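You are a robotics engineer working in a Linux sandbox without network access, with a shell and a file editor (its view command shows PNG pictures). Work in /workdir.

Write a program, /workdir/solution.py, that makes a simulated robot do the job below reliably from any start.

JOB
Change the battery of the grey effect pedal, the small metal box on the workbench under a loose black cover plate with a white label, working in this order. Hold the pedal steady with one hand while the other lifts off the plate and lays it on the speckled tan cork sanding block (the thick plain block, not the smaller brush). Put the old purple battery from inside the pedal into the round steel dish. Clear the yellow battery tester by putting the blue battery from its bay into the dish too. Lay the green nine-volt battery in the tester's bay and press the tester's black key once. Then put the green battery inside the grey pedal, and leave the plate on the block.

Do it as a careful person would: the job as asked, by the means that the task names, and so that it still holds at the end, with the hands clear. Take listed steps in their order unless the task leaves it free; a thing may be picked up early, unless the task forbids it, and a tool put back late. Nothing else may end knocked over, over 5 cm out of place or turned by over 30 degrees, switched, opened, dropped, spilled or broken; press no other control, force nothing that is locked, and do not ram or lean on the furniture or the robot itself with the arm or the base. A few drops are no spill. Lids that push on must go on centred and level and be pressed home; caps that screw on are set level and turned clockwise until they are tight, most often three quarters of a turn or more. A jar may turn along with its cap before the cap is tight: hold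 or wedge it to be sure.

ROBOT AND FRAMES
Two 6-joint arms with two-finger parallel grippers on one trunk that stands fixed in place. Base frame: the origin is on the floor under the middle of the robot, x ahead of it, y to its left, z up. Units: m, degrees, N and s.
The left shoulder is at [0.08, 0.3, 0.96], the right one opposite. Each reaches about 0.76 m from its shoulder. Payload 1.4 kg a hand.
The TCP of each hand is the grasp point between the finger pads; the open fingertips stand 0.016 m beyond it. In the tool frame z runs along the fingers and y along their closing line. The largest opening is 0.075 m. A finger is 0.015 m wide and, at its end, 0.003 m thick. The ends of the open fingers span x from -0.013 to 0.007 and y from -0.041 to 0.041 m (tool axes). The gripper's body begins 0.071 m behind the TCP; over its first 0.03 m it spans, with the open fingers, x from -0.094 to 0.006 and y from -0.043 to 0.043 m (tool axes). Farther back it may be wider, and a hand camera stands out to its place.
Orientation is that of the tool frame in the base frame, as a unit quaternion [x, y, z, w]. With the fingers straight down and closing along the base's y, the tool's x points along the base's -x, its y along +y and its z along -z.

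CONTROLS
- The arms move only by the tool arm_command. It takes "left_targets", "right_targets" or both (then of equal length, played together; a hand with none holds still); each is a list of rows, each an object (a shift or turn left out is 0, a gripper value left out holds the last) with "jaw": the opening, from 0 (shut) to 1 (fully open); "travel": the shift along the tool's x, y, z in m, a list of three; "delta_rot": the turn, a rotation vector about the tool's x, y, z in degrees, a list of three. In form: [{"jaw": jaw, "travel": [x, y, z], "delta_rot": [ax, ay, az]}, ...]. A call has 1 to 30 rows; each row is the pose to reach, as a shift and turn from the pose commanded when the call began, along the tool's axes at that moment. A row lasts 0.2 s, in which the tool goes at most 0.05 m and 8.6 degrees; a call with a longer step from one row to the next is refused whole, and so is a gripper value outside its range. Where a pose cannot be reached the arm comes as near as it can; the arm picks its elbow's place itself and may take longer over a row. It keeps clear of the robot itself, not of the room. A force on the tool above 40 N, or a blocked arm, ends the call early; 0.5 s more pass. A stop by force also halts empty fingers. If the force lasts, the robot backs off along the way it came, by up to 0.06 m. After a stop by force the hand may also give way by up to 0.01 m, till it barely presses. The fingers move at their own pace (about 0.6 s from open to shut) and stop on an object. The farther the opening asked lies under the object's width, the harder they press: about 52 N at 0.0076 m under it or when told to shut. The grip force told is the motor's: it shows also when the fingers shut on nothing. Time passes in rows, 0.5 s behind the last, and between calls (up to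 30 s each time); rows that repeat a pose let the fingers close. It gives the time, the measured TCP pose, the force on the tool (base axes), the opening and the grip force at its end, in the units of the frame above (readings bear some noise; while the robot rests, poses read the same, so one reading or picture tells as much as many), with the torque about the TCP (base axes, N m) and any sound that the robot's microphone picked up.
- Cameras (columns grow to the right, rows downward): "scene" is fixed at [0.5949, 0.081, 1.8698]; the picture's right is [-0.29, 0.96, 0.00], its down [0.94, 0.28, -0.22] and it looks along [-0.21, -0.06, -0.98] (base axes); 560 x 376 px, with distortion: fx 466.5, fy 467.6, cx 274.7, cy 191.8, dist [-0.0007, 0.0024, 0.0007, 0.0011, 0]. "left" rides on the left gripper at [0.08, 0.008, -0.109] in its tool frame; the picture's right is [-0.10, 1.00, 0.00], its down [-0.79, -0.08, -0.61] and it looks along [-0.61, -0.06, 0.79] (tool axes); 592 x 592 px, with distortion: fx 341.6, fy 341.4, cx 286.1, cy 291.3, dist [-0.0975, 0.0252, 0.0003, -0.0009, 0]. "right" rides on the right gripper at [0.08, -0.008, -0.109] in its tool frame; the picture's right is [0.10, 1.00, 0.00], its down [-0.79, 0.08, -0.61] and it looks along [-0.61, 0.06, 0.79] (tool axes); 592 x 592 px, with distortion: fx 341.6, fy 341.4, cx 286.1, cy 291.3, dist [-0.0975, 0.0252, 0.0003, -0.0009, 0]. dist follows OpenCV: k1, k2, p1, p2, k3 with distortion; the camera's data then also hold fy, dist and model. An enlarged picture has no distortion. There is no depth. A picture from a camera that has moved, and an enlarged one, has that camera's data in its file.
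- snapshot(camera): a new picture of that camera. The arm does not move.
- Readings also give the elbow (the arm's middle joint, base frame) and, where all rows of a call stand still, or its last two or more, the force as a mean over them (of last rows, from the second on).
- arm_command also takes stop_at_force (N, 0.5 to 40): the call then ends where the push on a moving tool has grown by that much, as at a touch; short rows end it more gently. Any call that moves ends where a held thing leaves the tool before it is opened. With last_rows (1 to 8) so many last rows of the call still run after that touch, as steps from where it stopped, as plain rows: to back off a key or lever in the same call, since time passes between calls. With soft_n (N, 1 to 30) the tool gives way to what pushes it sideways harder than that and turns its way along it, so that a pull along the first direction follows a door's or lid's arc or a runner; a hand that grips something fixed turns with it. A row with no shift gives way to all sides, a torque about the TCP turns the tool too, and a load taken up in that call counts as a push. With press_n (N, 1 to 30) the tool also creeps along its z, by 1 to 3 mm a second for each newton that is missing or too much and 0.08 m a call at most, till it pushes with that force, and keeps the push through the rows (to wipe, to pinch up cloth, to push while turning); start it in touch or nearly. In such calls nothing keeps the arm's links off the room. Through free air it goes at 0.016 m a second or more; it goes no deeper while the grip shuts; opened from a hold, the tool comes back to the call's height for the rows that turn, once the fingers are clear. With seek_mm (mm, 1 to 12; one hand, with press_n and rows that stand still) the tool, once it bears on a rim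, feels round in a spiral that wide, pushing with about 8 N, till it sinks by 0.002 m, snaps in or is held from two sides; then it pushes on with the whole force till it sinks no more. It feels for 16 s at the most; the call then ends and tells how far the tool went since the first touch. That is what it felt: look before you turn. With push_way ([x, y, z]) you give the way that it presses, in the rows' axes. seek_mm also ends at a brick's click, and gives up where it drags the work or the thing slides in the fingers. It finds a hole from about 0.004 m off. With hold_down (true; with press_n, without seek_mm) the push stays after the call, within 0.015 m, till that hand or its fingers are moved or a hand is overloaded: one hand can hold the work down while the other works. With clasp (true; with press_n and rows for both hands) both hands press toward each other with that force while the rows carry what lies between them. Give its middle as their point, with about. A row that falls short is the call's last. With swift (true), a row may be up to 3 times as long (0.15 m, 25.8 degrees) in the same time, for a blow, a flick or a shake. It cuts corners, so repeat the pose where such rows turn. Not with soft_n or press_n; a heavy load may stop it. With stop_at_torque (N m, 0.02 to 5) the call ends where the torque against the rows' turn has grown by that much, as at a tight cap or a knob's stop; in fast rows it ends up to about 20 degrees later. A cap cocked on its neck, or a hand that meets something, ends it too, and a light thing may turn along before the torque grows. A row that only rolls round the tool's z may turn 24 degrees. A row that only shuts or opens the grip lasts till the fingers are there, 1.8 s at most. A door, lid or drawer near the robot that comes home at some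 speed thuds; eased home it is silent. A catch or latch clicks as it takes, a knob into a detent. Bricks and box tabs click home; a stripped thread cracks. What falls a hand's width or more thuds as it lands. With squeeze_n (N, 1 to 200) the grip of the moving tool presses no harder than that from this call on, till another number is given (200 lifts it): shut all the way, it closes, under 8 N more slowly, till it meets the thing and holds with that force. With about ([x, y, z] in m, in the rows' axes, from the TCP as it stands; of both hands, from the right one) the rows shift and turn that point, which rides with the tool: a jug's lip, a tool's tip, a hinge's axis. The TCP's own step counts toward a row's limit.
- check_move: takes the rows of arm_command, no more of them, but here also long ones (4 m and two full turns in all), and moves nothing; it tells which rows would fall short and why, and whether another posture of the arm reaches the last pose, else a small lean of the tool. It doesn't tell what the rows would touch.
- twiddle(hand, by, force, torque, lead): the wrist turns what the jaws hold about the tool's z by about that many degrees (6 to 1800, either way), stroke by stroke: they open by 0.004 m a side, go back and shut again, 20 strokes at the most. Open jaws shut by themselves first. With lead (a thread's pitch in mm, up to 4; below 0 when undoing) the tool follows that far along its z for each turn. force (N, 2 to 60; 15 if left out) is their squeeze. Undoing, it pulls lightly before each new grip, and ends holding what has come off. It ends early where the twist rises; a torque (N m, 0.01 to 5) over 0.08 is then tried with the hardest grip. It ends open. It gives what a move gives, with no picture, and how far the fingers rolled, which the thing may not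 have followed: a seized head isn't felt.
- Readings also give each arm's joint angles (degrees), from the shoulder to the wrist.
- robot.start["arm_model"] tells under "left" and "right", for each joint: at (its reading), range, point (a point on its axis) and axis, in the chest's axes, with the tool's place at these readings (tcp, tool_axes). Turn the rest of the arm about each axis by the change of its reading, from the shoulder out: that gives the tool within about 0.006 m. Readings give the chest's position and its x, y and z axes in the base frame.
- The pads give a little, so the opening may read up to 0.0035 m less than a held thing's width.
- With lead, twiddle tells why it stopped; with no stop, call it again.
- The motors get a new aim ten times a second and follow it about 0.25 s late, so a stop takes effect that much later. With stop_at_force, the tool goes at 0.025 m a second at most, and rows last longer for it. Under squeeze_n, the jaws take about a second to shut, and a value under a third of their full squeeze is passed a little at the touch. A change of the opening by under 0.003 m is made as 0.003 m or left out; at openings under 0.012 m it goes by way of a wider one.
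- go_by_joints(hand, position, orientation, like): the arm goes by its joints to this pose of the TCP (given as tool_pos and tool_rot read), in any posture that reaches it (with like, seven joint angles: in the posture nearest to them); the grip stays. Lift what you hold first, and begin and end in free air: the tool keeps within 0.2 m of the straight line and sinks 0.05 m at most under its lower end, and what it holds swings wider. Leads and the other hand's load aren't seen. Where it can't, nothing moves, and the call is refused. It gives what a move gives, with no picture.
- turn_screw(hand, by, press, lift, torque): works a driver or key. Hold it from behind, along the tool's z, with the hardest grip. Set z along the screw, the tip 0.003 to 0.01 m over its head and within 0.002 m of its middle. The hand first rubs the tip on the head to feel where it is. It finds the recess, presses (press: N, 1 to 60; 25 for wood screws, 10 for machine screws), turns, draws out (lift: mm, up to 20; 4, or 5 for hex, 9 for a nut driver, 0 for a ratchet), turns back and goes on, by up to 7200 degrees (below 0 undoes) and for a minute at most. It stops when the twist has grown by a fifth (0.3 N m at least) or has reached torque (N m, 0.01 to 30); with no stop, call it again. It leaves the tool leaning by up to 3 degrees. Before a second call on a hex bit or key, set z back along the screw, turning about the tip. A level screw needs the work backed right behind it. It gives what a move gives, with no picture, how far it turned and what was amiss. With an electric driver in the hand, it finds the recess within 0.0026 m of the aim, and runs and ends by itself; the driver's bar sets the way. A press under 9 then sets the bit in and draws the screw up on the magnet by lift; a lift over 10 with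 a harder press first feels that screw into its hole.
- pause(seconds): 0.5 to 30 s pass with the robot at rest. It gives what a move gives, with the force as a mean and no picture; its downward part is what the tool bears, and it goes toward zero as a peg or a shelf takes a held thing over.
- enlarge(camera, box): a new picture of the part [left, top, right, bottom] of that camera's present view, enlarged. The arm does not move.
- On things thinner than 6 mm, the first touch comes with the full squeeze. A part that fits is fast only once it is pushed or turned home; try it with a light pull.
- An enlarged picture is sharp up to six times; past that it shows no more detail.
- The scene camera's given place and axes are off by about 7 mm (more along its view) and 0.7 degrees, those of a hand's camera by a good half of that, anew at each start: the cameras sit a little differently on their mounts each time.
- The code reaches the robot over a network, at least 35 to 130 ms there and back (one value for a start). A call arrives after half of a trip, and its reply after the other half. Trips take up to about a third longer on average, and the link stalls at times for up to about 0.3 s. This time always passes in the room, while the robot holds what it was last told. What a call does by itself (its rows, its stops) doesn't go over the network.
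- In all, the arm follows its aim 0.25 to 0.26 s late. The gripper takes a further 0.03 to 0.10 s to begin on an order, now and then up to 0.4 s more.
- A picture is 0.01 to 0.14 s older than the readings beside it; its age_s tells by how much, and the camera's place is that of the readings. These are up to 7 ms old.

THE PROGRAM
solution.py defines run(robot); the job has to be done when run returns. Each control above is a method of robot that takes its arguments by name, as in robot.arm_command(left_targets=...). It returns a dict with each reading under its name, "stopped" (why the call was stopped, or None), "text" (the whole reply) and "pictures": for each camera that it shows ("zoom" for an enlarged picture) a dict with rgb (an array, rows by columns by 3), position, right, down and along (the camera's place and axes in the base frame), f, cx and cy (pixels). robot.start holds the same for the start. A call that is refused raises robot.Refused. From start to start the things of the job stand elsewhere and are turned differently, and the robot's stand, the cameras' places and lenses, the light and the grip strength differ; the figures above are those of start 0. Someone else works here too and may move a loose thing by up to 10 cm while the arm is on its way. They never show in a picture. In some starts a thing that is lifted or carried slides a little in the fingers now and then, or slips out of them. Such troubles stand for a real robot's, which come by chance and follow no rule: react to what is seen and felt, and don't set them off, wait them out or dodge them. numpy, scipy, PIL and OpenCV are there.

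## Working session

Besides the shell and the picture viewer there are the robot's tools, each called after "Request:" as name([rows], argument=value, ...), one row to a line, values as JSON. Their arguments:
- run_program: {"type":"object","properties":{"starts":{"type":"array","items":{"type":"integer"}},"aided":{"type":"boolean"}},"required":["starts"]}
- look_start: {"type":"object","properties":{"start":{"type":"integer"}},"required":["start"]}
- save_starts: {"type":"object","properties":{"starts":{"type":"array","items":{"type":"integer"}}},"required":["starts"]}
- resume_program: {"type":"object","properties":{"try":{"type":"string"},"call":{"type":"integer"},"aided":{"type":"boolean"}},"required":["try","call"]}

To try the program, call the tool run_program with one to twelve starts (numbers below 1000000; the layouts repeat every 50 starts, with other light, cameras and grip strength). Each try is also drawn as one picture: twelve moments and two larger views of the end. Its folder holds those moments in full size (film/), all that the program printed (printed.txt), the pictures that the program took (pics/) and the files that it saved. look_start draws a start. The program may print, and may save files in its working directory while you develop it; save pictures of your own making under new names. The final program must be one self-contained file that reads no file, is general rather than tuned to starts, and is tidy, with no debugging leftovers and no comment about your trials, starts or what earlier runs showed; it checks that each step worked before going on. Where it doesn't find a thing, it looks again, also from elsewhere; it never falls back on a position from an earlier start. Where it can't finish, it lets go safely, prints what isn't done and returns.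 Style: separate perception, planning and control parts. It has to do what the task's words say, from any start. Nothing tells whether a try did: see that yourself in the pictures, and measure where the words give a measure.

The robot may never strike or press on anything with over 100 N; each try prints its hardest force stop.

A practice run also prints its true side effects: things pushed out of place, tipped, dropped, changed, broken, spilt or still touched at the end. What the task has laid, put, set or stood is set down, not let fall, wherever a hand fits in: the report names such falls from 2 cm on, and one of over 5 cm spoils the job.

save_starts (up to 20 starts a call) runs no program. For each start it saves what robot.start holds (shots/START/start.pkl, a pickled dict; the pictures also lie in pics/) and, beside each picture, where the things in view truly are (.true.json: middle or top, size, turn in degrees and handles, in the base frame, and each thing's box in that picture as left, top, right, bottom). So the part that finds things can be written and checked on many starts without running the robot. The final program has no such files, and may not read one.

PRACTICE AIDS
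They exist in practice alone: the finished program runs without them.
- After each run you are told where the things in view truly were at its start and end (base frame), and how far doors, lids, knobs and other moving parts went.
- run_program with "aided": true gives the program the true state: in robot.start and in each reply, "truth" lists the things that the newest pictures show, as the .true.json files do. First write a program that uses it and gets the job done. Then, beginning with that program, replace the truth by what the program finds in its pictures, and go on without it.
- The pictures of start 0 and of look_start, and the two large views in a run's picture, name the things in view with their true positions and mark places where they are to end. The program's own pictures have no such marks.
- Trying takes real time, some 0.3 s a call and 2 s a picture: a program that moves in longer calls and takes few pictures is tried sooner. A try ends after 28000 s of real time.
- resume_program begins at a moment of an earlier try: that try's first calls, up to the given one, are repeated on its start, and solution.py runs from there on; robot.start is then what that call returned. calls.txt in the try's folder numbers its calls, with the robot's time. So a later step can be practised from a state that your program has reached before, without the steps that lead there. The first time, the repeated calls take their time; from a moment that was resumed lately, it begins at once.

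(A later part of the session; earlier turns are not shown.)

View /workdir/view/a.png

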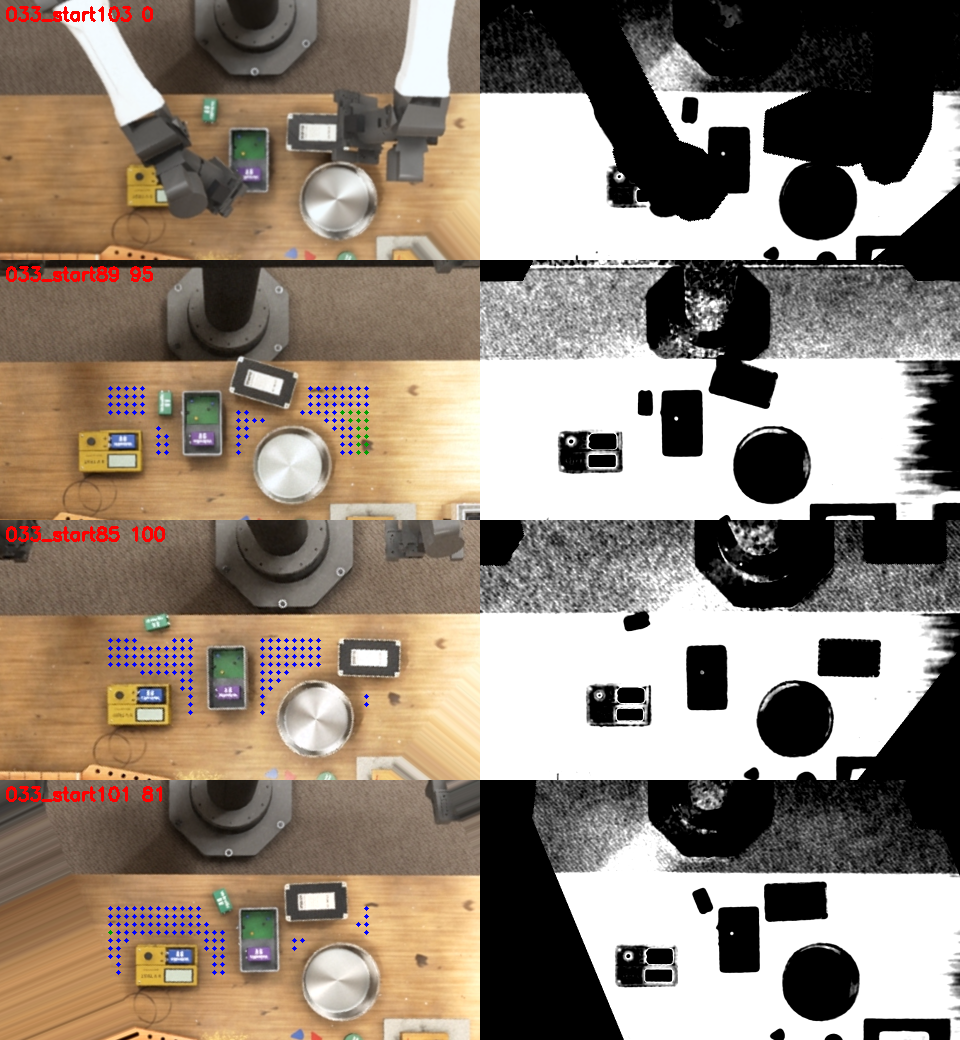

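Request:
run_program(starts=[89,85,106,107,108,109,110,111,112,113,114,115], aided=true)

```text
start 89: the program ran to its end; ended at 395 s after 206 calls; force stops 0; side effects: none; picture: runs/034_start89/film.png
truly, at the start (base frame, m): grey effect pedal middle [0.52, -0.07, 0.904], turned 0.0 degrees; pedal base plate middle [0.495, -0.064, 0.929], turned 0.0 degrees; sanding block middle [0.44, 0.051, 0.895], turned 75.0 degrees; old nine-volt battery middle [0.548, -0.071, 0.904], turned -90.0 degrees; steel parts dish middle [0.6, 0.1, 0.901], turned -90.0 degrees; blue nine-volt battery middle [0.552, -0.225, 0.902], turned -90.0 degrees; green nine-volt battery middle [0.475, -0.144, 0.888], turned 179.0 degrees; tester bay top [0.552, -0.223, 0.894], turned -90.0 degrees; battery test key middle [0.552, -0.285, 0.909], slid to -0.0 (shut 0.0, open 0.002); battery tester middle [0.57, -0.25, 0.893], turned -90.0 degrees; grey pedal jack middle [0.496, -0.109, 0.902], turned to 0.0 degrees (shut 0.0, open 8.0); volume pot middle [0.725, 0.27, 0.903], turned -90.0 degrees; pot holding block middle [0.725, 0.255, 0.895], turned -90.0 degrees; red hookup wire middle [0.725, 0.238, 0.908], turned -90.0 degrees
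truly, at the end (base frame, m): grey effect pedal middle [0.52, -0.072, 0.904], turned 1.0 degrees; pedal base plate middle [0.441, 0.05, 0.911], turned -106.0 degrees; sanding block middle [0.44, 0.051, 0.895], turned 75.0 degrees; old nine-volt battery middle [0.587, 0.086, 0.902], turned -150.0 degrees; steel parts dish middle [0.6, 0.1, 0.901], turned -90.0 degrees; blue nine-volt battery middle [0.586, 0.119, 0.902], turned -151.0 degrees; green nine-volt battery middle [0.549, -0.072, 0.904], turned -90.0 degrees; tester bay top [0.556, -0.223, 0.894], turned -91.0 degrees; battery test key middle [0.555, -0.284, 0.909], slid to -0.0 (shut 0.0, open 0.002); grey pedal jack middle [0.497, -0.111, 0.902], turned to 0.0 degrees (shut 0.0, open 8.0); battery tester middle [0.573, -0.25, 0.893], turned -91.0 degrees
truly, parts that move: battery test key slides from 0 (shut) to 2 (open) mm: -0 at the start, -0 to 2 on the way, -0 at the end; grey pedal jack turns from 0 (shut) to 8 (open) degrees: 0 at the start, 0 to 0 on the way, 0 at the end
The battery is changed.
real time 675

start 85: the program ran to its end; ended at 437 s after 239 calls; force stops 0; side effects: none; picture: runs/034_start85/film.png
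truly, at the start (base frame, m): grey effect pedal middle [0.52, -0.02, 0.904], turned 0.0 degrees; pedal base plate middle [0.495, -0.014, 0.929], turned 0.0 degrees; sanding block middle [0.478, 0.258, 0.895], turned 88.0 degrees; old nine-volt battery middle [0.548, -0.021, 0.904], turned -90.0 degrees; steel parts dish middle [0.6, 0.15, 0.901], turned -90.0 degrees; blue nine-volt battery middle [0.552, -0.175, 0.902], turned -90.0 degrees; green nine-volt battery middle [0.407, -0.166, 0.888], turned 103.0 degrees; tester bay top [0.552, -0.173, 0.894], turned -90.0 degrees; battery test key middle [0.552, -0.235, 0.909], slid to -0.0 (shut 0.0, open 0.002); battery tester middle [0.57, -0.2, 0.893], turned -90.0 degrees; grey pedal jack middle [0.496, -0.059, 0.902], turned to 0.0 degrees (shut 0.0, open 8.0); pot holding block middle [0.725, 0.305, 0.895], turned -90.0 degrees; red hookup wire middle [0.725, 0.288, 0.908], turned -90.0 degrees; desoldering wick middle [0.741, 0.164, 0.884], turned -20.0 degrees; top bench drawer middle [0.585, -0.62, 0.76], slid to 0.0 (shut 0.0, open 0.36)
truly, at the end (base frame, m): grey effect pedal middle [0.521, -0.022, 0.904], turned 0.0 degrees; pedal base plate middle [0.481, 0.255, 0.911], turned -92.0 degrees; old nine-volt battery middle [0.584, 0.134, 0.902], turned -151.0 degrees; steel parts dish middle [0.6, 0.15, 0.901], turned -90.0 degrees; blue nine-volt battery middle [0.587, 0.168, 0.902], turned -150.0 degrees; green nine-volt battery middle [0.548, -0.022, 0.904], turned -90.0 degrees; tester bay top [0.557, -0.173, 0.894], turned -90.0 degrees; battery test key middle [0.557, -0.234, 0.909], slid to -0.0 (shut 0.0, open 0.002); battery tester middle [0.575, -0.199, 0.893], turned -90.0 degrees;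 grey pedal jack middle [0.496, -0.06, 0.902], turned to 0.0 degrees (shut 0.0, open 8.0)
truly, parts that move: battery test key slides from 0 (shut) to 2 (open) mm: -0 at the start, -0 to 2 on the way, -0 at the end; grey pedal jack turns from 0 (shut) to 8 (open) degrees: 0 at the start, 0 to 0 on the way, 0 at the end; top bench drawer slides from 0 (shut) to 360 (open) mm: 0 at the start, 0 to 0 on the way, 0 at the end
Trying again: the purple battery slipped out of the left hand.
The battery is changed.
real time 707

start 106: the program ran to its end; ended at 377 s after 189 calls; force stops 0; side effects: none; picture: runs/034_start106/film.png
truly, at the start (base frame, m): grey effect pedal middle [0.52, 0.03, 0.904], turned 0.0 degrees; pedal base plate middle [0.495, 0.036, 0.929], turned 0.0 degrees; sanding block middle [0.433, 0.164, 0.895], turned 70.0 degrees; old nine-volt battery middle [0.548, 0.029, 0.904], turned -90.0 degrees; steel parts dish middle [0.6, 0.2, 0.901], turned -90.0 degrees; blue nine-volt battery middle [0.552, -0.125, 0.902], turned -90.0 degrees; green nine-volt battery middle [0.465, -0.08, 0.888], turned -35.0 degrees; tester bay top [0.552, -0.123, 0.894], turned -90.0 degrees; battery test key middle [0.552, -0.185, 0.909], slid to -0.0 (shut 0.0, open 0.002); battery tester middle [0.57, -0.15, 0.893], turned -90.0 degrees; top bench drawer middle [0.585, -0.57, 0.76], slid to 0.0 (shut 0.0, open 0.36); pot holding block middle [0.725, 0.355, 0.895], turned -90.0 degrees; red hookup wire middle [0.725, 0.338, 0.908], turned -90.0 degrees; volume pot middle [0.725, 0.37, 0.903], turned -90.0 degrees; desoldering wick middle [0.741, 0.214, 0.884], turned -20.0 degrees; red plectrum middle [0.714, 0.145, 0.881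], turned -60.0 degrees
truly, at the end (base frame, m): grey effect pedal middle [0.521, 0.027, 0.904], turned 0.0 degrees; pedal base plate middle [0.435, 0.165, 0.911], turned 70.0 degrees; old nine-volt battery middle [0.585, 0.219, 0.902], turned 31.0 degrees; steel parts dish middle [0.6, 0.2, 0.901], turned -90.0 degrees; blue nine-volt battery middle [0.622, 0.182, 0.902], turned -119.0 degrees; green nine-volt battery middle [0.549, 0.027, 0.904], turned -90.0 degrees; tester bay top [0.557, -0.123, 0.894], turned -91.0 degrees; battery test key middle [0.556, -0.185, 0.909], slid to -0.0 (shut 0.0, open 0.002); battery tester middle [0.574, -0.15, 0.893], turned -91.0 degrees; grey pedal jack middle [0.496, -0.011, 0.902], turned to 0.0 degrees (shut 0.0, open 8.0)
truly, parts that move: battery test key slides from 0 (shut) to 2 (open) mm: -0 at the start, -0 to 2 on the way, -0 at the end; top bench drawer slides from 0 (shut) to 360 (open) mm: 0 at the start, 0 to 0 on the way, 0 at the end; grey pedal jack turns from 0 (shut) to 8 (open) degrees: 0 at the start, 0 to 0 on the way, 0 at the end
The battery is changed.
real time 624

start 107: the program ran to its end; ended at 681 s after 285 calls; force stops 0; side effects: none; picture: runs/034_start107/film.png
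truly, at the start (base frame, m): grey effect pedal middle [0.47, -0.02, 0.904], turned 0.0 degrees; pedal base plate middle [0.445, -0.014, 0.929], turned 0.0 degrees; sanding block middle [0.398, 0.261, 0.895], turned 146.0 degrees; old nine-volt battery middle [0.498, -0.021, 0.904], turned -90.0 degrees; steel parts dish middle [0.55, 0.15, 0.901], turned -90.0 degrees; blue nine-volt battery middle [0.502, -0.175, 0.902], turned -90.0 degrees; green nine-volt battery middle [0.425, -0.187, 0.888], turned -85.0 degrees; tester bay top [0.502, -0.173, 0.894], turned -90.0 degrees; battery test key middle [0.502, -0.235, 0.909], slid to -0.0 (shut 0.0, open 0.002); battery tester middle [0.52, -0.2, 0.893], turned -90.0 degrees; grey pedal jack middle [0.446, -0.059, 0.902], turned to 0.0 degrees (shut 0.0, open 8.0); pot holding block middle [0.675, 0.305, 0.895], turned -90.0 degrees; red hookup wire middle [0.675, 0.288, 0.908], turned -90.0 degrees; desoldering wick middle [0.691, 0.164, 0.884], turned -20.0 degrees; volume pot middle [0.675, 0.32, 0.903], turned -90.0 degrees; red plectrum middle [0.664, 0.095, 0.881], turned -60.0 degrees
truly, at the end (base frame, m): grey effect pedal middle [0.469, -0.02, 0.904], turned 0.0 degrees; pedal base plate middle [0.4, 0.263, 0.911], turned -34.0 degrees; sanding block middle [0.398, 0.261, 0.895], turned 146.0 degrees; old nine-volt battery middle [0.536, 0.132, 0.902], turned -60.0 degrees; steel parts dish middle [0.55, 0.15, 0.901], turned -90.0 degrees; blue nine-volt battery middle [0.573, 0.165, 0.902], turned -32.0 degrees; green nine-volt battery middle [0.458, -0.036, 0.914], turned 15.0 degrees; tester bay top [0.505, -0.174, 0.894], turned -89.0 degrees; battery test key middle [0.506, -0.236, 0.909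], slid to -0.0 (shut 0.0, open 0.002); battery tester middle [0.523, -0.201, 0.893], turned -89.0 degrees; grey pedal jack middle [0.445, -0.059, 0.902], turned to 0.0 degrees (shut 0.0, open 8.0); volume pot middle [0.675, 0.32, 0.903], turned -90.0 degrees; pot holding block middle [0.675, 0.305, 0.895], turned -90.0 degrees; red hookup wire middle [0.675, 0.288, 0.908], turned -90.0 degrees
truly, parts that move: battery test key slides from 0 (shut) to 2 (open) mm: -0 at the start, -0 to 2 on the way, -0 at the end; grey pedal jack turns from 0 (shut) to 8 (open) degrees: 0 at the start, 0 to 0 on the way, 0 at the end; top bench drawer slides from 0 (shut) to 360 (open) mm: 0 at the start, 0 to 0 on the way, 0 at the end
Trying again: the green battery slipped out of the right hand.
Trying again: the green battery slipped out of the right hand.
Trying again: the green battery is not where it was.
Trying again: the green battery slipped out of the right hand.
Trying again: the green battery is not where it was.
Trying again: the green battery is not where it was.
Trying again: the green battery is not where it was.
Trying again: the green battery is not where it was.
Trying again: the green battery is not where it was.
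Stopping: the green battery is not where it was.
Not done: put the green battery into the pedal; check the result.
real time 984

start 108: the program ran to its end; ended at 381 s after 202 calls; force stops 0; side effects: none; picture: runs/034_start108/film.png
truly, at the start (base frame, m): grey effect pedal middle [0.52, -0.02, 0.904], turned 0.0 degrees; pedal base plate middle [0.495, -0.014, 0.929], turned 0.0 degrees; sanding block middle [0.445, 0.239, 0.895], turned -123.0 degrees; old nine-volt battery middle [0.548, -0.021, 0.904], turned -90.0 degrees; steel parts dish middle [0.6, 0.15, 0.901], turned -90.0 degrees; blue nine-volt battery middle [0.552, -0.175, 0.902], turned -90.0 degrees; green nine-volt battery middle [0.463, -0.112, 0.888], turned 157.0 degrees; tester bay top [0.552, -0.173, 0.894], turned -90.0 degrees; battery test key middle [0.552, -0.235, 0.909], slid to -0.0 (shut 0.0, open 0.002); battery tester middle [0.57, -0.2, 0.893], turned -90.0 degrees; grey pedal jack middle [0.496, -0.059, 0.902], turned to 0.0 degrees (shut 0.0, open 8.0); pot holding block middle [0.725, 0.305, 0.895], turned -90.0 degrees; red hookup wire middle [0.725, 0.288, 0.908], turned -90.0 degrees; desoldering wick middle [0.741, 0.164, 0.884], turned -20.0 degrees; top bench drawer middle [0.585, -0.62, 0.76], slid to 0.0 (shut 0.0, open 0.36)
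truly, at the end (base frame, m): grey effect pedal middle [0.521, -0.018, 0.904], turned 2.0 degrees; pedal base plate middle [0.452, 0.246, 0.911], turned 59.0 degrees; sanding block middle [0.445, 0.24, 0.895], turned -123.0 degrees; old nine-volt battery middle [0.587, 0.131, 0.902], turned -30.0 degrees; steel parts dish middle [0.6, 0.15, 0.901], turned -90.0 degrees; blue nine-volt battery middle [0.603, 0.175, 0.902], turned -30.0 degrees; green nine-volt battery middle [0.554, -0.016, 0.904], turned -89.0 degrees; tester bay top [0.555, -0.173, 0.894], turned -90.0 degrees; battery test key middle [0.555, -0.234, 0.909], slid to -0.0 (shut 0.0, open 0.002); battery tester middle [0.573, -0.199, 0.893], turned -90.0 degrees; grey pedal jack middle [0.498, -0.057, 0.902], turned to 0.0 degrees (shut 0.0, open 8.0)
truly, parts that move: battery test key slides from 0 (shut) to 2 (open) mm: -0 at the start, -0 to 2 on the way, -0 at the end; grey pedal jack turns from 0 (shut) to 8 (open) degrees: 0 at the start, 0 to 0 on the way, 0 at the end; top bench drawer slides from 0 (shut) to 360 (open) mm: 0 at the start, 0 to 0 on the way, 0 at the end
Trying again: the green battery is not where it was.
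The battery is changed.
real time 658

start 109: the program ran to its end; ended at 405 s after 225 calls; force stops 0; side effects: none; picture: runs/034_start109/film.png
truly, at the start (base frame, m): grey effect pedal middle [0.47, -0.02, 0.904], turned 0.0 degrees; pedal base plate middle [0.445, -0.014, 0.929], turned 0.0 degrees; sanding block middle [0.381, 0.161, 0.895], turned -52.0 degrees; old nine-volt battery middle [0.498, -0.021, 0.904], turned -90.0 degrees; steel parts dish middle [0.54, 0.135, 0.901], turned 3.0 degrees; blue nine-volt battery middle [0.502, -0.175, 0.902], turned -90.0 degrees; green nine-volt battery middle [0.427, -0.134, 0.888], turned -3.0 degrees; tester bay top [0.502, -0.173, 0.894], turned -90.0 degrees; battery test key middle [0.502, -0.235, 0.909], slid to -0.0 (shut 0.0, open 0.002); battery tester middle [0.52, -0.2, 0.893], turned -90.0 degrees; grey pedal jack middle [0.446, -0.059, 0.902], turned to 0.0 degrees (shut 0.0, open 8.0); scorched soldering board middle [0.715, 0.315, 0.883], turned -90.0 degrees; red plectrum middle [0.664, 0.095, 0.881], turned -60.0 degrees; top bench drawer middle [0.535, -0.62, 0.76], slid to 0.0 (shut 0.0, open 0.36); spare guitar neck middle [0.678, -0.459, 0.89], turned -90.0 degrees; blue plectrum middle [0.66, 0.059, 0.881], turned 10.0 degrees
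truly, at the end (base frame, m): grey effect pedal middle [0.47, -0.02, 0.904], turned 0.0 degrees; pedal base plate middle [0.371, 0.177, 0.911], turned -52.0 degrees; sanding block middle [0.381, 0.161, 0.895], turned -52.0 degrees; old nine-volt battery middle [0.545, 0.108, 0.902], turned 0.0 degrees; steel parts dish middle [0.54, 0.135, 0.901], turned 3.0 degrees; blue nine-volt battery middle [0.527, 0.157, 0.902], turned -149.0 degrees; green nine-volt battery middle [0.501, -0.022, 0.904], turned -90.0 degrees; tester bay top [0.503, -0.173, 0.894], turned -90.0 degrees; battery test key middle [0.502, -0.234, 0.909], slid to -0.0 (shut 0.0, open 0.002); battery tester middle [0.52, -0.199, 0.893], turned -90.0 degrees; grey pedal jack middle [0.446, -0.059, 0.902], turned to 0.0 degrees (shut 0.0, open 8.0); volume pot middle [0.675, 0.32, 0.903], turned -90.0 degrees; pot holding block middle [0.675, 0.305, 0.895], turned -90.0 degrees; red hookup wire middle [0.675, 0.288, 0.908], turned -90.0 degrees
truly, parts that move: battery test key slides from 0 (shut) to 2 (open) mm: -0 at the start, -0 to 2 on the way, -0 at the end; grey pedal jack turns from 0 (shut) to 8 (open) degrees: 0 at the start, 0 to 0 on the way, 0 at the end; top bench drawer slides from 0 (shut) to 360 (open) mm: 0 at the start, 0 to 0 on the way, 0 at the end
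Trying again: the block is not where it was.
Trying again: the green battery is not where it was.
The battery is changed.
real time 707

start 110: the program ran to its end; ended at 364 s after 198 calls; force stops 0; side effects: none; picture: runs/034_start110/film.png
truly, at the start (base frame, m): grey effect pedal middle [0.47, -0.02, 0.904], turned 0.0 degrees; pedal base plate middle [0.445, -0.014, 0.929], turned 0.0 degrees; sanding block middle [0.375, 0.134, 0.895], turned -88.0 degrees; old nine-volt battery middle [0.498, -0.021, 0.904], turned -90.0 degrees; steel parts dish middle [0.55, 0.15, 0.901], turned -90.0 degrees; blue nine-volt battery middle [0.502, -0.175, 0.902], turned -90.0 degrees; green nine-volt battery middle [0.44, -0.134, 0.888], turned -47.0 degrees; tester bay top [0.502, -0.173, 0.894], turned -90.0 degrees; battery test key middle [0.502, -0.235, 0.909], slid to -0.0 (shut 0.0, open 0.002); battery tester middle [0.52, -0.2, 0.893], turned -90.0 degrees; grey pedal jack middle [0.446, -0.059, 0.902], turned to 0.0 degrees (shut 0.0, open 8.0); desoldering wick middle [0.691, 0.164, 0.884], turned -20.0 degrees; scorched soldering board middle [0.715, 0.315, 0.883], turned -90.0 degrees; red plectrum middle [0.664, 0.095, 0.881], turned -60.0 degrees; top bench drawer middle [0.535, -0.62, 0.76], slid to 0.0 (shut 0.0, open 0.36); spare guitar neck middle [0.678, -0.459, 0.89], turned -90.0 degrees
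truly, at the end (base frame, m): grey effect pedal middle [0.47, -0.02, 0.904], turned -1.0 degrees; pedal base plate middle [0.376, 0.132, 0.911], turned -88.0 degrees; old nine-volt battery middle [0.532, 0.13, 0.902], turned -60.0 degrees; steel parts dish middle [0.55, 0.15, 0.901], turned -90.0 degrees; blue nine-volt battery middle [0.571, 0.133, 0.902], turned -60.0 degrees; green nine-volt battery middle [0.502, -0.019, 0.904], turned -90.0 degrees; tester bay top [0.501, -0.173, 0.894], turned -90.0 degrees; battery test key middle [0.501, -0.234, 0.909], slid to -0.0 (shut 0.0, open 0.002); battery tester middle [0.519, -0.199, 0.893], turned -90.0 degrees; grey pedal jack middle [0.445, -0.058, 0.902], turned to 0.0 degrees (shut 0.0, open 8.0); volume pot middle [0.675, 0.32, 0.903], turned -90.0 degrees; pot holding block middle [0.675, 0.305, 0.895], turned -90.0 degrees; red hookup wire middle [0.675, 0.288, 0.908], turned -90.0 degrees
truly, parts that move: battery test key slides from 0 (shut) to 2 (open) mm: -0 at the start, -0 to 2 on the way, -0 at the end; grey pedal jack turns from 0 (shut) to 8 (open) degrees: 0 at the start, 0 to 0 on the way, 0 at the end; top bench drawer slides from 0 (shut) to 360 (open) mm: 0 at the start, 0 to 0 on the way, 0 at the end
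Trying again: the green battery slipped out of the right hand.
The battery is changed.
real time 605

start 111: the program ran to its end; ended at 455 s after 260 calls; force stops 0; side effects: none; picture: runs/034_start111/film.png
truly, at the start (base frame, m): grey effect pedal middle [0.52, 0.03, 0.904], turned 0.0 degrees; pedal base plate middle [0.495, 0.036, 0.929], turned 0.0 degrees; sanding block middle [0.445, 0.181, 0.895], turned 4.0 degrees; old nine-volt battery middle [0.548, 0.029, 0.904], turned -90.0 degrees; steel parts dish middle [0.6, 0.2, 0.901], turned -90.0 degrees; blue nine-volt battery middle [0.552, -0.125, 0.902], turned -90.0 degrees; green nine-volt battery middle [0.443, -0.059, 0.888], turned -170.0 degrees; tester bay top [0.552, -0.123, 0.894], turned -90.0 degrees; battery test key middle [0.552, -0.185, 0.909], slid to -0.0 (shut 0.0, open 0.002); battery tester middle [0.57, -0.15, 0.893], turned -90.0 degrees; top bench drawer middle [0.585, -0.57, 0.76], slid to 0.0 (shut 0.0, open 0.36); desoldering wick middle [0.741, 0.214, 0.884], turned -20.0 degrees; red plectrum middle [0.714, 0.145, 0.881], turned -60.0 degrees; spare guitar neck middle [0.728, -0.409, 0.89], turned -90.0 degrees; blue plectrum middle [0.71, 0.109, 0.881], turned 10.0 degrees
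truly, at the end (base frame, m): grey effect pedal middle [0.521, 0.03, 0.904], turned 1.0 degrees; pedal base plate middle [0.449, 0.18, 0.911], turned 4.0 degrees; old nine-volt battery middle [0.588, 0.18, 0.902], turned -30.0 degrees; steel parts dish middle [0.6, 0.2, 0.901], turned -90.0 degrees; blue nine-volt battery middle [0.622, 0.219, 0.902], turned -29.0 degrees; green nine-volt battery middle [0.554, 0.033, 0.904], turned -79.0 degrees; tester bay top [0.555, -0.125, 0.894], turned -89.0 degrees; battery test key middle [0.555, -0.187, 0.909], slid to -0.0 (shut 0.0, open 0.002); battery tester middle [0.573, -0.151, 0.893], turned -89.0 degrees; grey pedal jack middle [0.497, -0.009, 0.902], turned to 0.0 degrees (shut 0.0, open 8.0)
truly, parts that move: battery test key slides from 0 (shut) to 2 (open) mm: -0 at the start, -0 to 2 on the way, -0 at the end; top bench drawer slides from 0 (shut) to 360 (open) mm: 0 at the start, 0 to 0 on the way, 0 at the end; grey pedal jack turns from 0 (shut) to 8 (open) degrees: 0 at the start, 0 to 0 on the way, 0 at the end
Trying again: the blue battery slipped out of the right hand.
Trying again: the blue battery meets something on its way down.
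The battery is changed.
real time 733

start 112: the program ran to its end; ended at 466 s after 262 calls; force stops 0; side effects: none; picture: runs/034_start112/film.png
truly, at the start (base frame, m): grey effect pedal middle [0.47, 0.03, 0.904], turned 0.0 degrees; pedal base plate middle [0.445, 0.036, 0.929], turned 0.0 degrees; sanding block middle [0.397, 0.188, 0.895], turned 53.0 degrees; old nine-volt battery middle [0.498, 0.029, 0.904], turned -90.0 degrees; steel parts dish middle [0.55, 0.2, 0.901], turned -90.0 degrees; blue nine-volt battery middle [0.502, -0.125, 0.902], turned -90.0 degrees; green nine-volt battery middle [0.454, -0.076, 0.888], turned 90.0 degrees; tester bay top [0.502, -0.123, 0.894], turned -90.0 degrees; battery test key middle [0.502, -0.185, 0.909], slid to -0.0 (shut 0.0, open 0.002); battery tester middle [0.52, -0.15, 0.893], turned -90.0 degrees; grey pedal jack middle [0.446, -0.009, 0.902], turned to 0.0 degrees (shut 0.0, open 8.0); pot holding block middle [0.675, 0.355, 0.895], turned -90.0 degrees; red hookup wire middle [0.675, 0.338, 0.908], turned -90.0 degrees; volume pot middle [0.675, 0.37, 0.903], turned -90.0 degrees; desoldering wick middle [0.691, 0.214, 0.884], turned -20.0 degrees; top bench drawer middle [0.535, -0.57, 0.76], slid to 0.0 (shut 0.0, open 0.36)
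truly, at the end (base frame, m): grey effect pedal middle [0.472, 0.03, 0.904], turned 1.0 degrees; pedal base plate middle [0.4, 0.188, 0.911], turned 54.0 degrees; sanding block middle [0.397, 0.188, 0.895], turned 53.0 degrees; old nine-volt battery middle [0.539, 0.179, 0.902], turned -29.0 degrees; steel parts dish middle [0.55, 0.2, 0.901], turned -90.0 degrees; blue nine-volt battery middle [0.577, 0.216, 0.902], turned -29.0 degrees; green nine-volt battery middle [0.502, 0.03, 0.904], turned -89.0 degrees; tester bay top [0.5, -0.125, 0.894], turned -88.0 degrees; battery test key middle [0.502, -0.186, 0.909], slid to -0.0 (shut 0.0, open 0.002); battery tester middle [0.518, -0.151, 0.893], turned -88.0 degrees; grey pedal jack middle [0.448, -0.009, 0.902], turned to 0.0 degrees (shut 0.0, open 8.0); volume pot middle [0.675, 0.37, 0.903], turned -90.0 degrees; red hookup wire middle [0.675, 0.338, 0.908], turned -90.0 degrees; pot holding block middle [0.675, 0.355, 0.895], turned -90.0 degrees
truly, parts that move: battery test key slides from 0 (shut) to 2 (open) mm: -0 at the start, -0 to 2 on the way, -0 at the end; grey pedal jack turns from 0 (shut) to 8 (open) degrees: 0 at the start, 0 to 0 on the way, 0 at the end; top bench drawer slides from 0 (shut) to 360 (open) mm: 0 at the start, 0 to 0 on the way, 0 at the end
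Trying again: the green battery slipped out of the right hand.
Trying again: the green battery slipped out of the right hand.
The battery is changed.
real time 712

start 113: the program ran to its end; ended at 441 s after 212 calls; force stops 0; side effects: none; picture: runs/034_start113/film.png
truly, at the start (base frame, m): grey effect pedal middle [0.42, 0.03, 0.904], turned 0.0 degrees; pedal base plate middle [0.395, 0.036, 0.929], turned 0.0 degrees; sanding block middle [0.324, 0.187, 0.895], turned -92.0 degrees; old nine-volt battery middle [0.448, 0.029, 0.904], turned -90.0 degrees; steel parts dish middle [0.5, 0.2, 0.901], turned -90.0 degrees; blue nine-volt battery middle [0.452, -0.125, 0.902], turned -90.0 degrees; green nine-volt battery middle [0.322, -0.113, 0.888], turned 103.0 degrees; tester bay top [0.452, -0.123, 0.894], turned -90.0 degrees; battery test key middle [0.452, -0.185, 0.909], slid to -0.0 (shut 0.0, open 0.002); red hookup wire middle [0.625, 0.338, 0.908], turned -90.0 degrees; volume pot middle [0.625, 0.37, 0.903], turned -90.0 degrees; pot holding block middle [0.625, 0.355, 0.895], turned -90.0 degrees; desoldering wick middle [0.641, 0.214, 0.884], turned -20.0 degrees; red plectrum middle [0.614, 0.145, 0.881], turned -60.0 degrees; top bench drawer middle [0.485, -0.57, 0.76], slid to 0.0 (shut 0.0, open 0.36); blue plectrum middle [0.61, 0.109, 0.881], turned 10.0 degrees
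truly, at the end (base frame, m): grey effect pedal middle [0.42, 0.03, 0.904], turned 0.0 degrees; pedal base plate middle [0.325, 0.188, 0.911], turned -93.0 degrees; old nine-volt battery middle [0.52, 0.181, 0.902], turned 28.0 degrees; steel parts dish middle [0.5, 0.2, 0.901], turned -90.0 degrees; blue nine-volt battery middle [0.488, 0.221, 0.902], turned 30.0 degrees; green nine-volt battery middle [0.449, 0.031, 0.904], turned -91.0 degrees; tester bay top [0.453, -0.126, 0.894], turned -89.0 degrees; battery test key middle [0.453, -0.188, 0.909], slid to -0.0 (shut 0.0, open 0.002); battery tester middle [0.471, -0.153, 0.893], turned -89.0 degrees; volume pot middle [0.625, 0.37, 0.903], turned -90.0 degrees; red hookup wire middle [0.625, 0.338, 0.908], turned -90.0 degrees; pot holding block middle [0.625, 0.355, 0.895], turned -90.0 degrees; grey pedal jack middle [0.396, -0.008, 0.902], turned to 0.0 degrees (shut 0.0, open 8.0); spare guitar neck middle [0.628, -0.409, 0.89], turned -90.0 degrees; desoldering wick middle [0.641, 0.214, 0.884], turned -20.0 degrees; scorched soldering board middle [0.665, 0.365, 0.883], turned -90.0 degrees
truly, parts that move: battery test key slides from 0 (shut) to 2 (open) mm: -0 at the start, -0 to 2 on the way, -0 at the end; top bench drawer slides from 0 (shut) to 360 (open) mm: 0 at the start, 0 to 0 on the way, 0 at the end; grey pedal jack turns from 0 (shut) to 8 (open) degrees: 0 at the start, 0 to 0 on the way, 0 at the end
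Trying again: the blue battery slipped out of the left hand.
Trying again: the blue battery is not where it was.
Trying again: the green battery slipped out of the right hand.
The battery is changed.
real time 700

start 114: the program ran to its end; ended at 365 s after 197 calls; force stops 0; side effects: none; picture: runs/034_start114/film.png
truly, at the start (base frame, m): grey effect pedal middle [0.52, -0.02, 0.904], turned 0.0 degrees; pedal base plate middle [0.495, -0.014, 0.929], turned 0.0 degrees; sanding block middle [0.452, 0.178, 0.895], turned 52.0 degrees; old nine-volt battery middle [0.548, -0.021, 0.904], turned -90.0 degrees; steel parts dish middle [0.6, 0.15, 0.901], turned -90.0 degrees; blue nine-volt battery middle [0.552, -0.175, 0.902], turned -90.0 degrees; green nine-volt battery middle [0.432, -0.122, 0.888], turned 123.0 degrees; tester bay top [0.552, -0.173, 0.894], turned -90.0 degrees; battery test key middle [0.552, -0.235, 0.909], slid to -0.0 (shut 0.0, open 0.002); battery tester middle [0.57, -0.2, 0.893], turned -90.0 degrees; grey pedal jack middle [0.496, -0.059, 0.902], turned to 0.0 degrees (shut 0.0, open 8.0); pot holding block middle [0.725, 0.305, 0.895], turned -90.0 degrees; volume pot middle [0.725, 0.32, 0.903], turned -90.0 degrees; red hookup wire middle [0.725, 0.288, 0.908], turned -90.0 degrees; desoldering wick middle [0.741, 0.164, 0.884], turned -20.0 degrees; top bench drawer middle [0.585, -0.62, 0.76], slid to 0.0 (shut 0.0, open 0.36)
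truly, at the end (base frame, m): grey effect pedal middle [0.519, -0.022, 0.904], turned 1.0 degrees; pedal base plate middle [0.456, 0.18, 0.911], turned 51.0 degrees; old nine-volt battery middle [0.63, 0.249, 0.902], turned -29.0 degrees; steel parts dish middle [0.604, 0.232, 0.901], turned -91.0 degrees; blue nine-volt battery middle [0.579, 0.232, 0.902], turned -89.0 degrees; green nine-volt battery middle [0.551, -0.021, 0.904], turned -88.0 degrees; tester bay top [0.553, -0.173, 0.894], turned -90.0 degrees; battery test key middle [0.552, -0.235, 0.909], slid to -0.0 (shut 0.0, open 0.002); battery tester middle [0.57, -0.2, 0.893], turned -90.0 degrees; grey pedal jack middle [0.496, -0.061, 0.902], turned to 0.0 degrees (shut 0.0, open 8.0)
truly, parts that move: battery test key slides from 0 (shut) to 2 (open) mm: -0 at the start, -0 to 2 on the way, -0 at the end; grey pedal jack turns from 0 (shut) to 8 (open) degrees: 0 at the start, 0 to 0 on the way, 0 at the end; top bench drawer slides from 0 (shut) to 360 (open) mm: 0 at the start, 0 to 0 on the way, 0 at the end
Trying again: the dish is not where it was.
The battery is changed.
real time 652

start 115: the program ran to its end; ended at 296 s after 167 calls; force stops 0; side effects: none; picture: runs/034_start115/film.png
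truly, at the start (base frame, m): grey effect pedal middle [0.47, -0.02, 0.904], turned 0.0 degrees; pedal base plate middle [0.445, -0.014, 0.929], turned 0.0 degrees; sanding block middle [0.388, 0.197, 0.895], turned -22.0 degrees; old nine-volt battery middle [0.498, -0.021, 0.904], turned -90.0 degrees; steel parts dish middle [0.55, 0.15, 0.901], turned -90.0 degrees; blue nine-volt battery middle [0.502, -0.175, 0.902], turned -90.0 degrees; green nine-volt battery middle [0.363, -0.116, 0.888], turned -16.0 degrees; tester bay top [0.502, -0.173, 0.894], turned -90.0 degrees; battery test key middle [0.502, -0.235, 0.909], slid to -0.0 (shut 0.0, open 0.002); battery tester middle [0.52, -0.2, 0.893], turned -90.0 degrees; pot holding block middle [0.675, 0.305, 0.895], turned -90.0 degrees; volume pot middle [0.675, 0.32, 0.903], turned -90.0 degrees; desoldering wick middle [0.691, 0.164, 0.884], turned -20.0 degrees; scorched soldering board middle [0.715, 0.315, 0.883], turned -90.0 degrees; top bench drawer middle [0.535, -0.62, 0.76], slid to 0.0 (shut 0.0, open 0.36); spare guitar neck middle [0.678, -0.459, 0.89], turned -90.0 degrees
truly, at the end (base frame, m): grey effect pedal middle [0.471, -0.02, 0.904], turned 0.0 degrees; pedal base plate middle [0.389, 0.201, 0.911], turned -20.0 degrees; sanding block middle [0.388, 0.197, 0.895], turned -22.0 degrees; old nine-volt battery middle [0.574, 0.167, 0.902], turned -31.0 degrees; steel parts dish middle [0.55, 0.15, 0.901], turned -90.0 degrees; blue nine-volt battery middle [0.535, 0.134, 0.902], turned -60.0 degrees; green nine-volt battery middle [0.503, -0.019, 0.904], turned -90.0 degrees; tester bay top [0.502, -0.174, 0.894], turned -90.0 degrees; battery test key middle [0.502, -0.235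, 0.909], slid to -0.0 (shut 0.0, open 0.002); battery tester middle [0.52, -0.2, 0.893], turned -90.0 degrees; grey pedal jack middle [0.447, -0.059, 0.902], turned to 0.0 degrees (shut 0.0, open 8.0); volume pot middle [0.675, 0.32, 0.903], turned -90.0 degrees; pot holding block middle [0.675, 0.305, 0.895], turned -90.0 degrees; red hookup wire middle [0.675, 0.288, 0.908], turned -90.0 degrees
truly, parts that move: battery test key slides from 0 (shut) to 2 (open) mm: -0 at the start, -0 to 2 on the way, -0 at the end; top bench drawer slides from 0 (shut) to 360 (open) mm: 0 at the start, 0 to 0 on the way, 0 at the end; grey pedal jack turns from 0 (shut) to 8 (open) degrees: 0 at the start, 0 to 0 on the way, 0 at the end
The battery is changed.
real time 532
```

```bash
cd /workdir; grep -n "MOVE\|Trying\|plan\|slipped" runs/034_start107/trace.txt | cut -c1-260 | tail -42
```

```text
13:MOVE plate
84:MOVE purple battery
90: plan 0.6s ('left purple battery cost 2.77 at [492.7   1.4 918.8] yaw -80 pitch 35 roll 0 open 40', '->', 'dish', '')
131:MOVE blue battery
136: plan 2.9s ('right blue battery cost 2.38 at [ 497.5 -164.4  923.6] yaw 0 pitch 30 roll 0 open 68', '->', 'bench', (0, array([0.4, 0.1]), 300))
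168: plan 0.3s ('left blue battery cost 0.50 at [424.2 116.2 903.2] yaw -60 pitch 30 roll 0 open 46', '->', 'dish', '')
202:MOVE green battery
207: plan 1.6s ('right green battery cost 1.10 at [ 423.9 -177.5  905.6] yaw -84 pitch -10 roll 0 open 40', '->', 'tester', '')
255:MOVE green battery
259: plan 0.4s ('right green battery cost 4.03 at [ 500.5 -163.1  923.5] yaw 4 pitch 30 roll -0 open 68', '->', 'pedal', '')
282:PRINT Trying again: the green battery slipped out of the right hand.
283:MOVE green battery
289: plan 0.1s ('right green battery cost 3.95 at [ 534.1 -112.5  904.9] yaw 93 pitch 45 roll 0 open 40', '->', 'pedal', '')
314:PRINT Trying again: the green battery slipped out of the right hand.
315:MOVE green battery
319: plan 5.6s ('right green battery cost 4.27 at [503.2 -46.3 945.8] yaw 86 pitch 60 roll 14 open 68', '->', 'bench', (np.float64(0.6809191668069905), array([ 0.6, -0.1]), 0))
324:PRINT Trying again: the green battery is not where it was.
328:MOVE green battery
332: plan 5.9s ('right green battery cost 5.15 at [502.9 -47.8 947. ] yaw 85 pitch 60 roll -0 open 40', '->', 'bench', (np.float64(0.6770485525778516), array([ 0.6, -0.1]), 0))
351:PRINT Trying again: the green battery slipped out of the right hand.
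353:MOVE green battery
359: plan 2.5s ('left green battery cost 4.40 at [463.1 -16.9 926. ] yaw -75 pitch 38 roll -5 open 62', '->', 'bench', (np.float64(0.809044294465523), array([ 0.4, -0.1]), 0))
374:PRINT Trying again: the green battery is not where it was.
378:MOVE green battery
382: plan 6.2s ('right green battery cost 8.91 at [460.  -23.9 927.8] yaw 15 pitch 19 roll 5 open 22', '->', 'bench', (np.float64(0.8214400963281097), array([ 0.4, -0.1]), 0))
389:PRINT Trying again: the green battery is not where it was.
392:MOVE green battery
396: plan 4.9s ('left green battery cost 9.92 at [472.8 -12.4 924.8] yaw -72 pitch 46 roll -21 open 57', '->', 'bench', (np.float64(0.8456484097109902), array([ 0.4, -0.1]), 0))
402:PRINT Trying again: the green battery is not where it was.
405:MOVE green battery
409: plan 6.3s ('left green battery cost 9.28 at [465.8 -15.5 925.4] yaw -74 pitch 42 roll -12 open 62', '->', 'bench', (np.float64(0.8177016167037823), array([ 0.4, -0.1]), 0))
415:PRINT Trying again: the green battery is not where it was.
418:MOVE green battery
422: plan 17.6s ('right green battery cost 4.45 at [460.3 -28.6 930.8] yaw 94 pitch 35 roll 0 open 68', '->', 'bench', (np.float64(0.7951579965925579), array([ 0.4, -0.1]), 0))
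427:PRINT Trying again: the green battery is not where it was.
```

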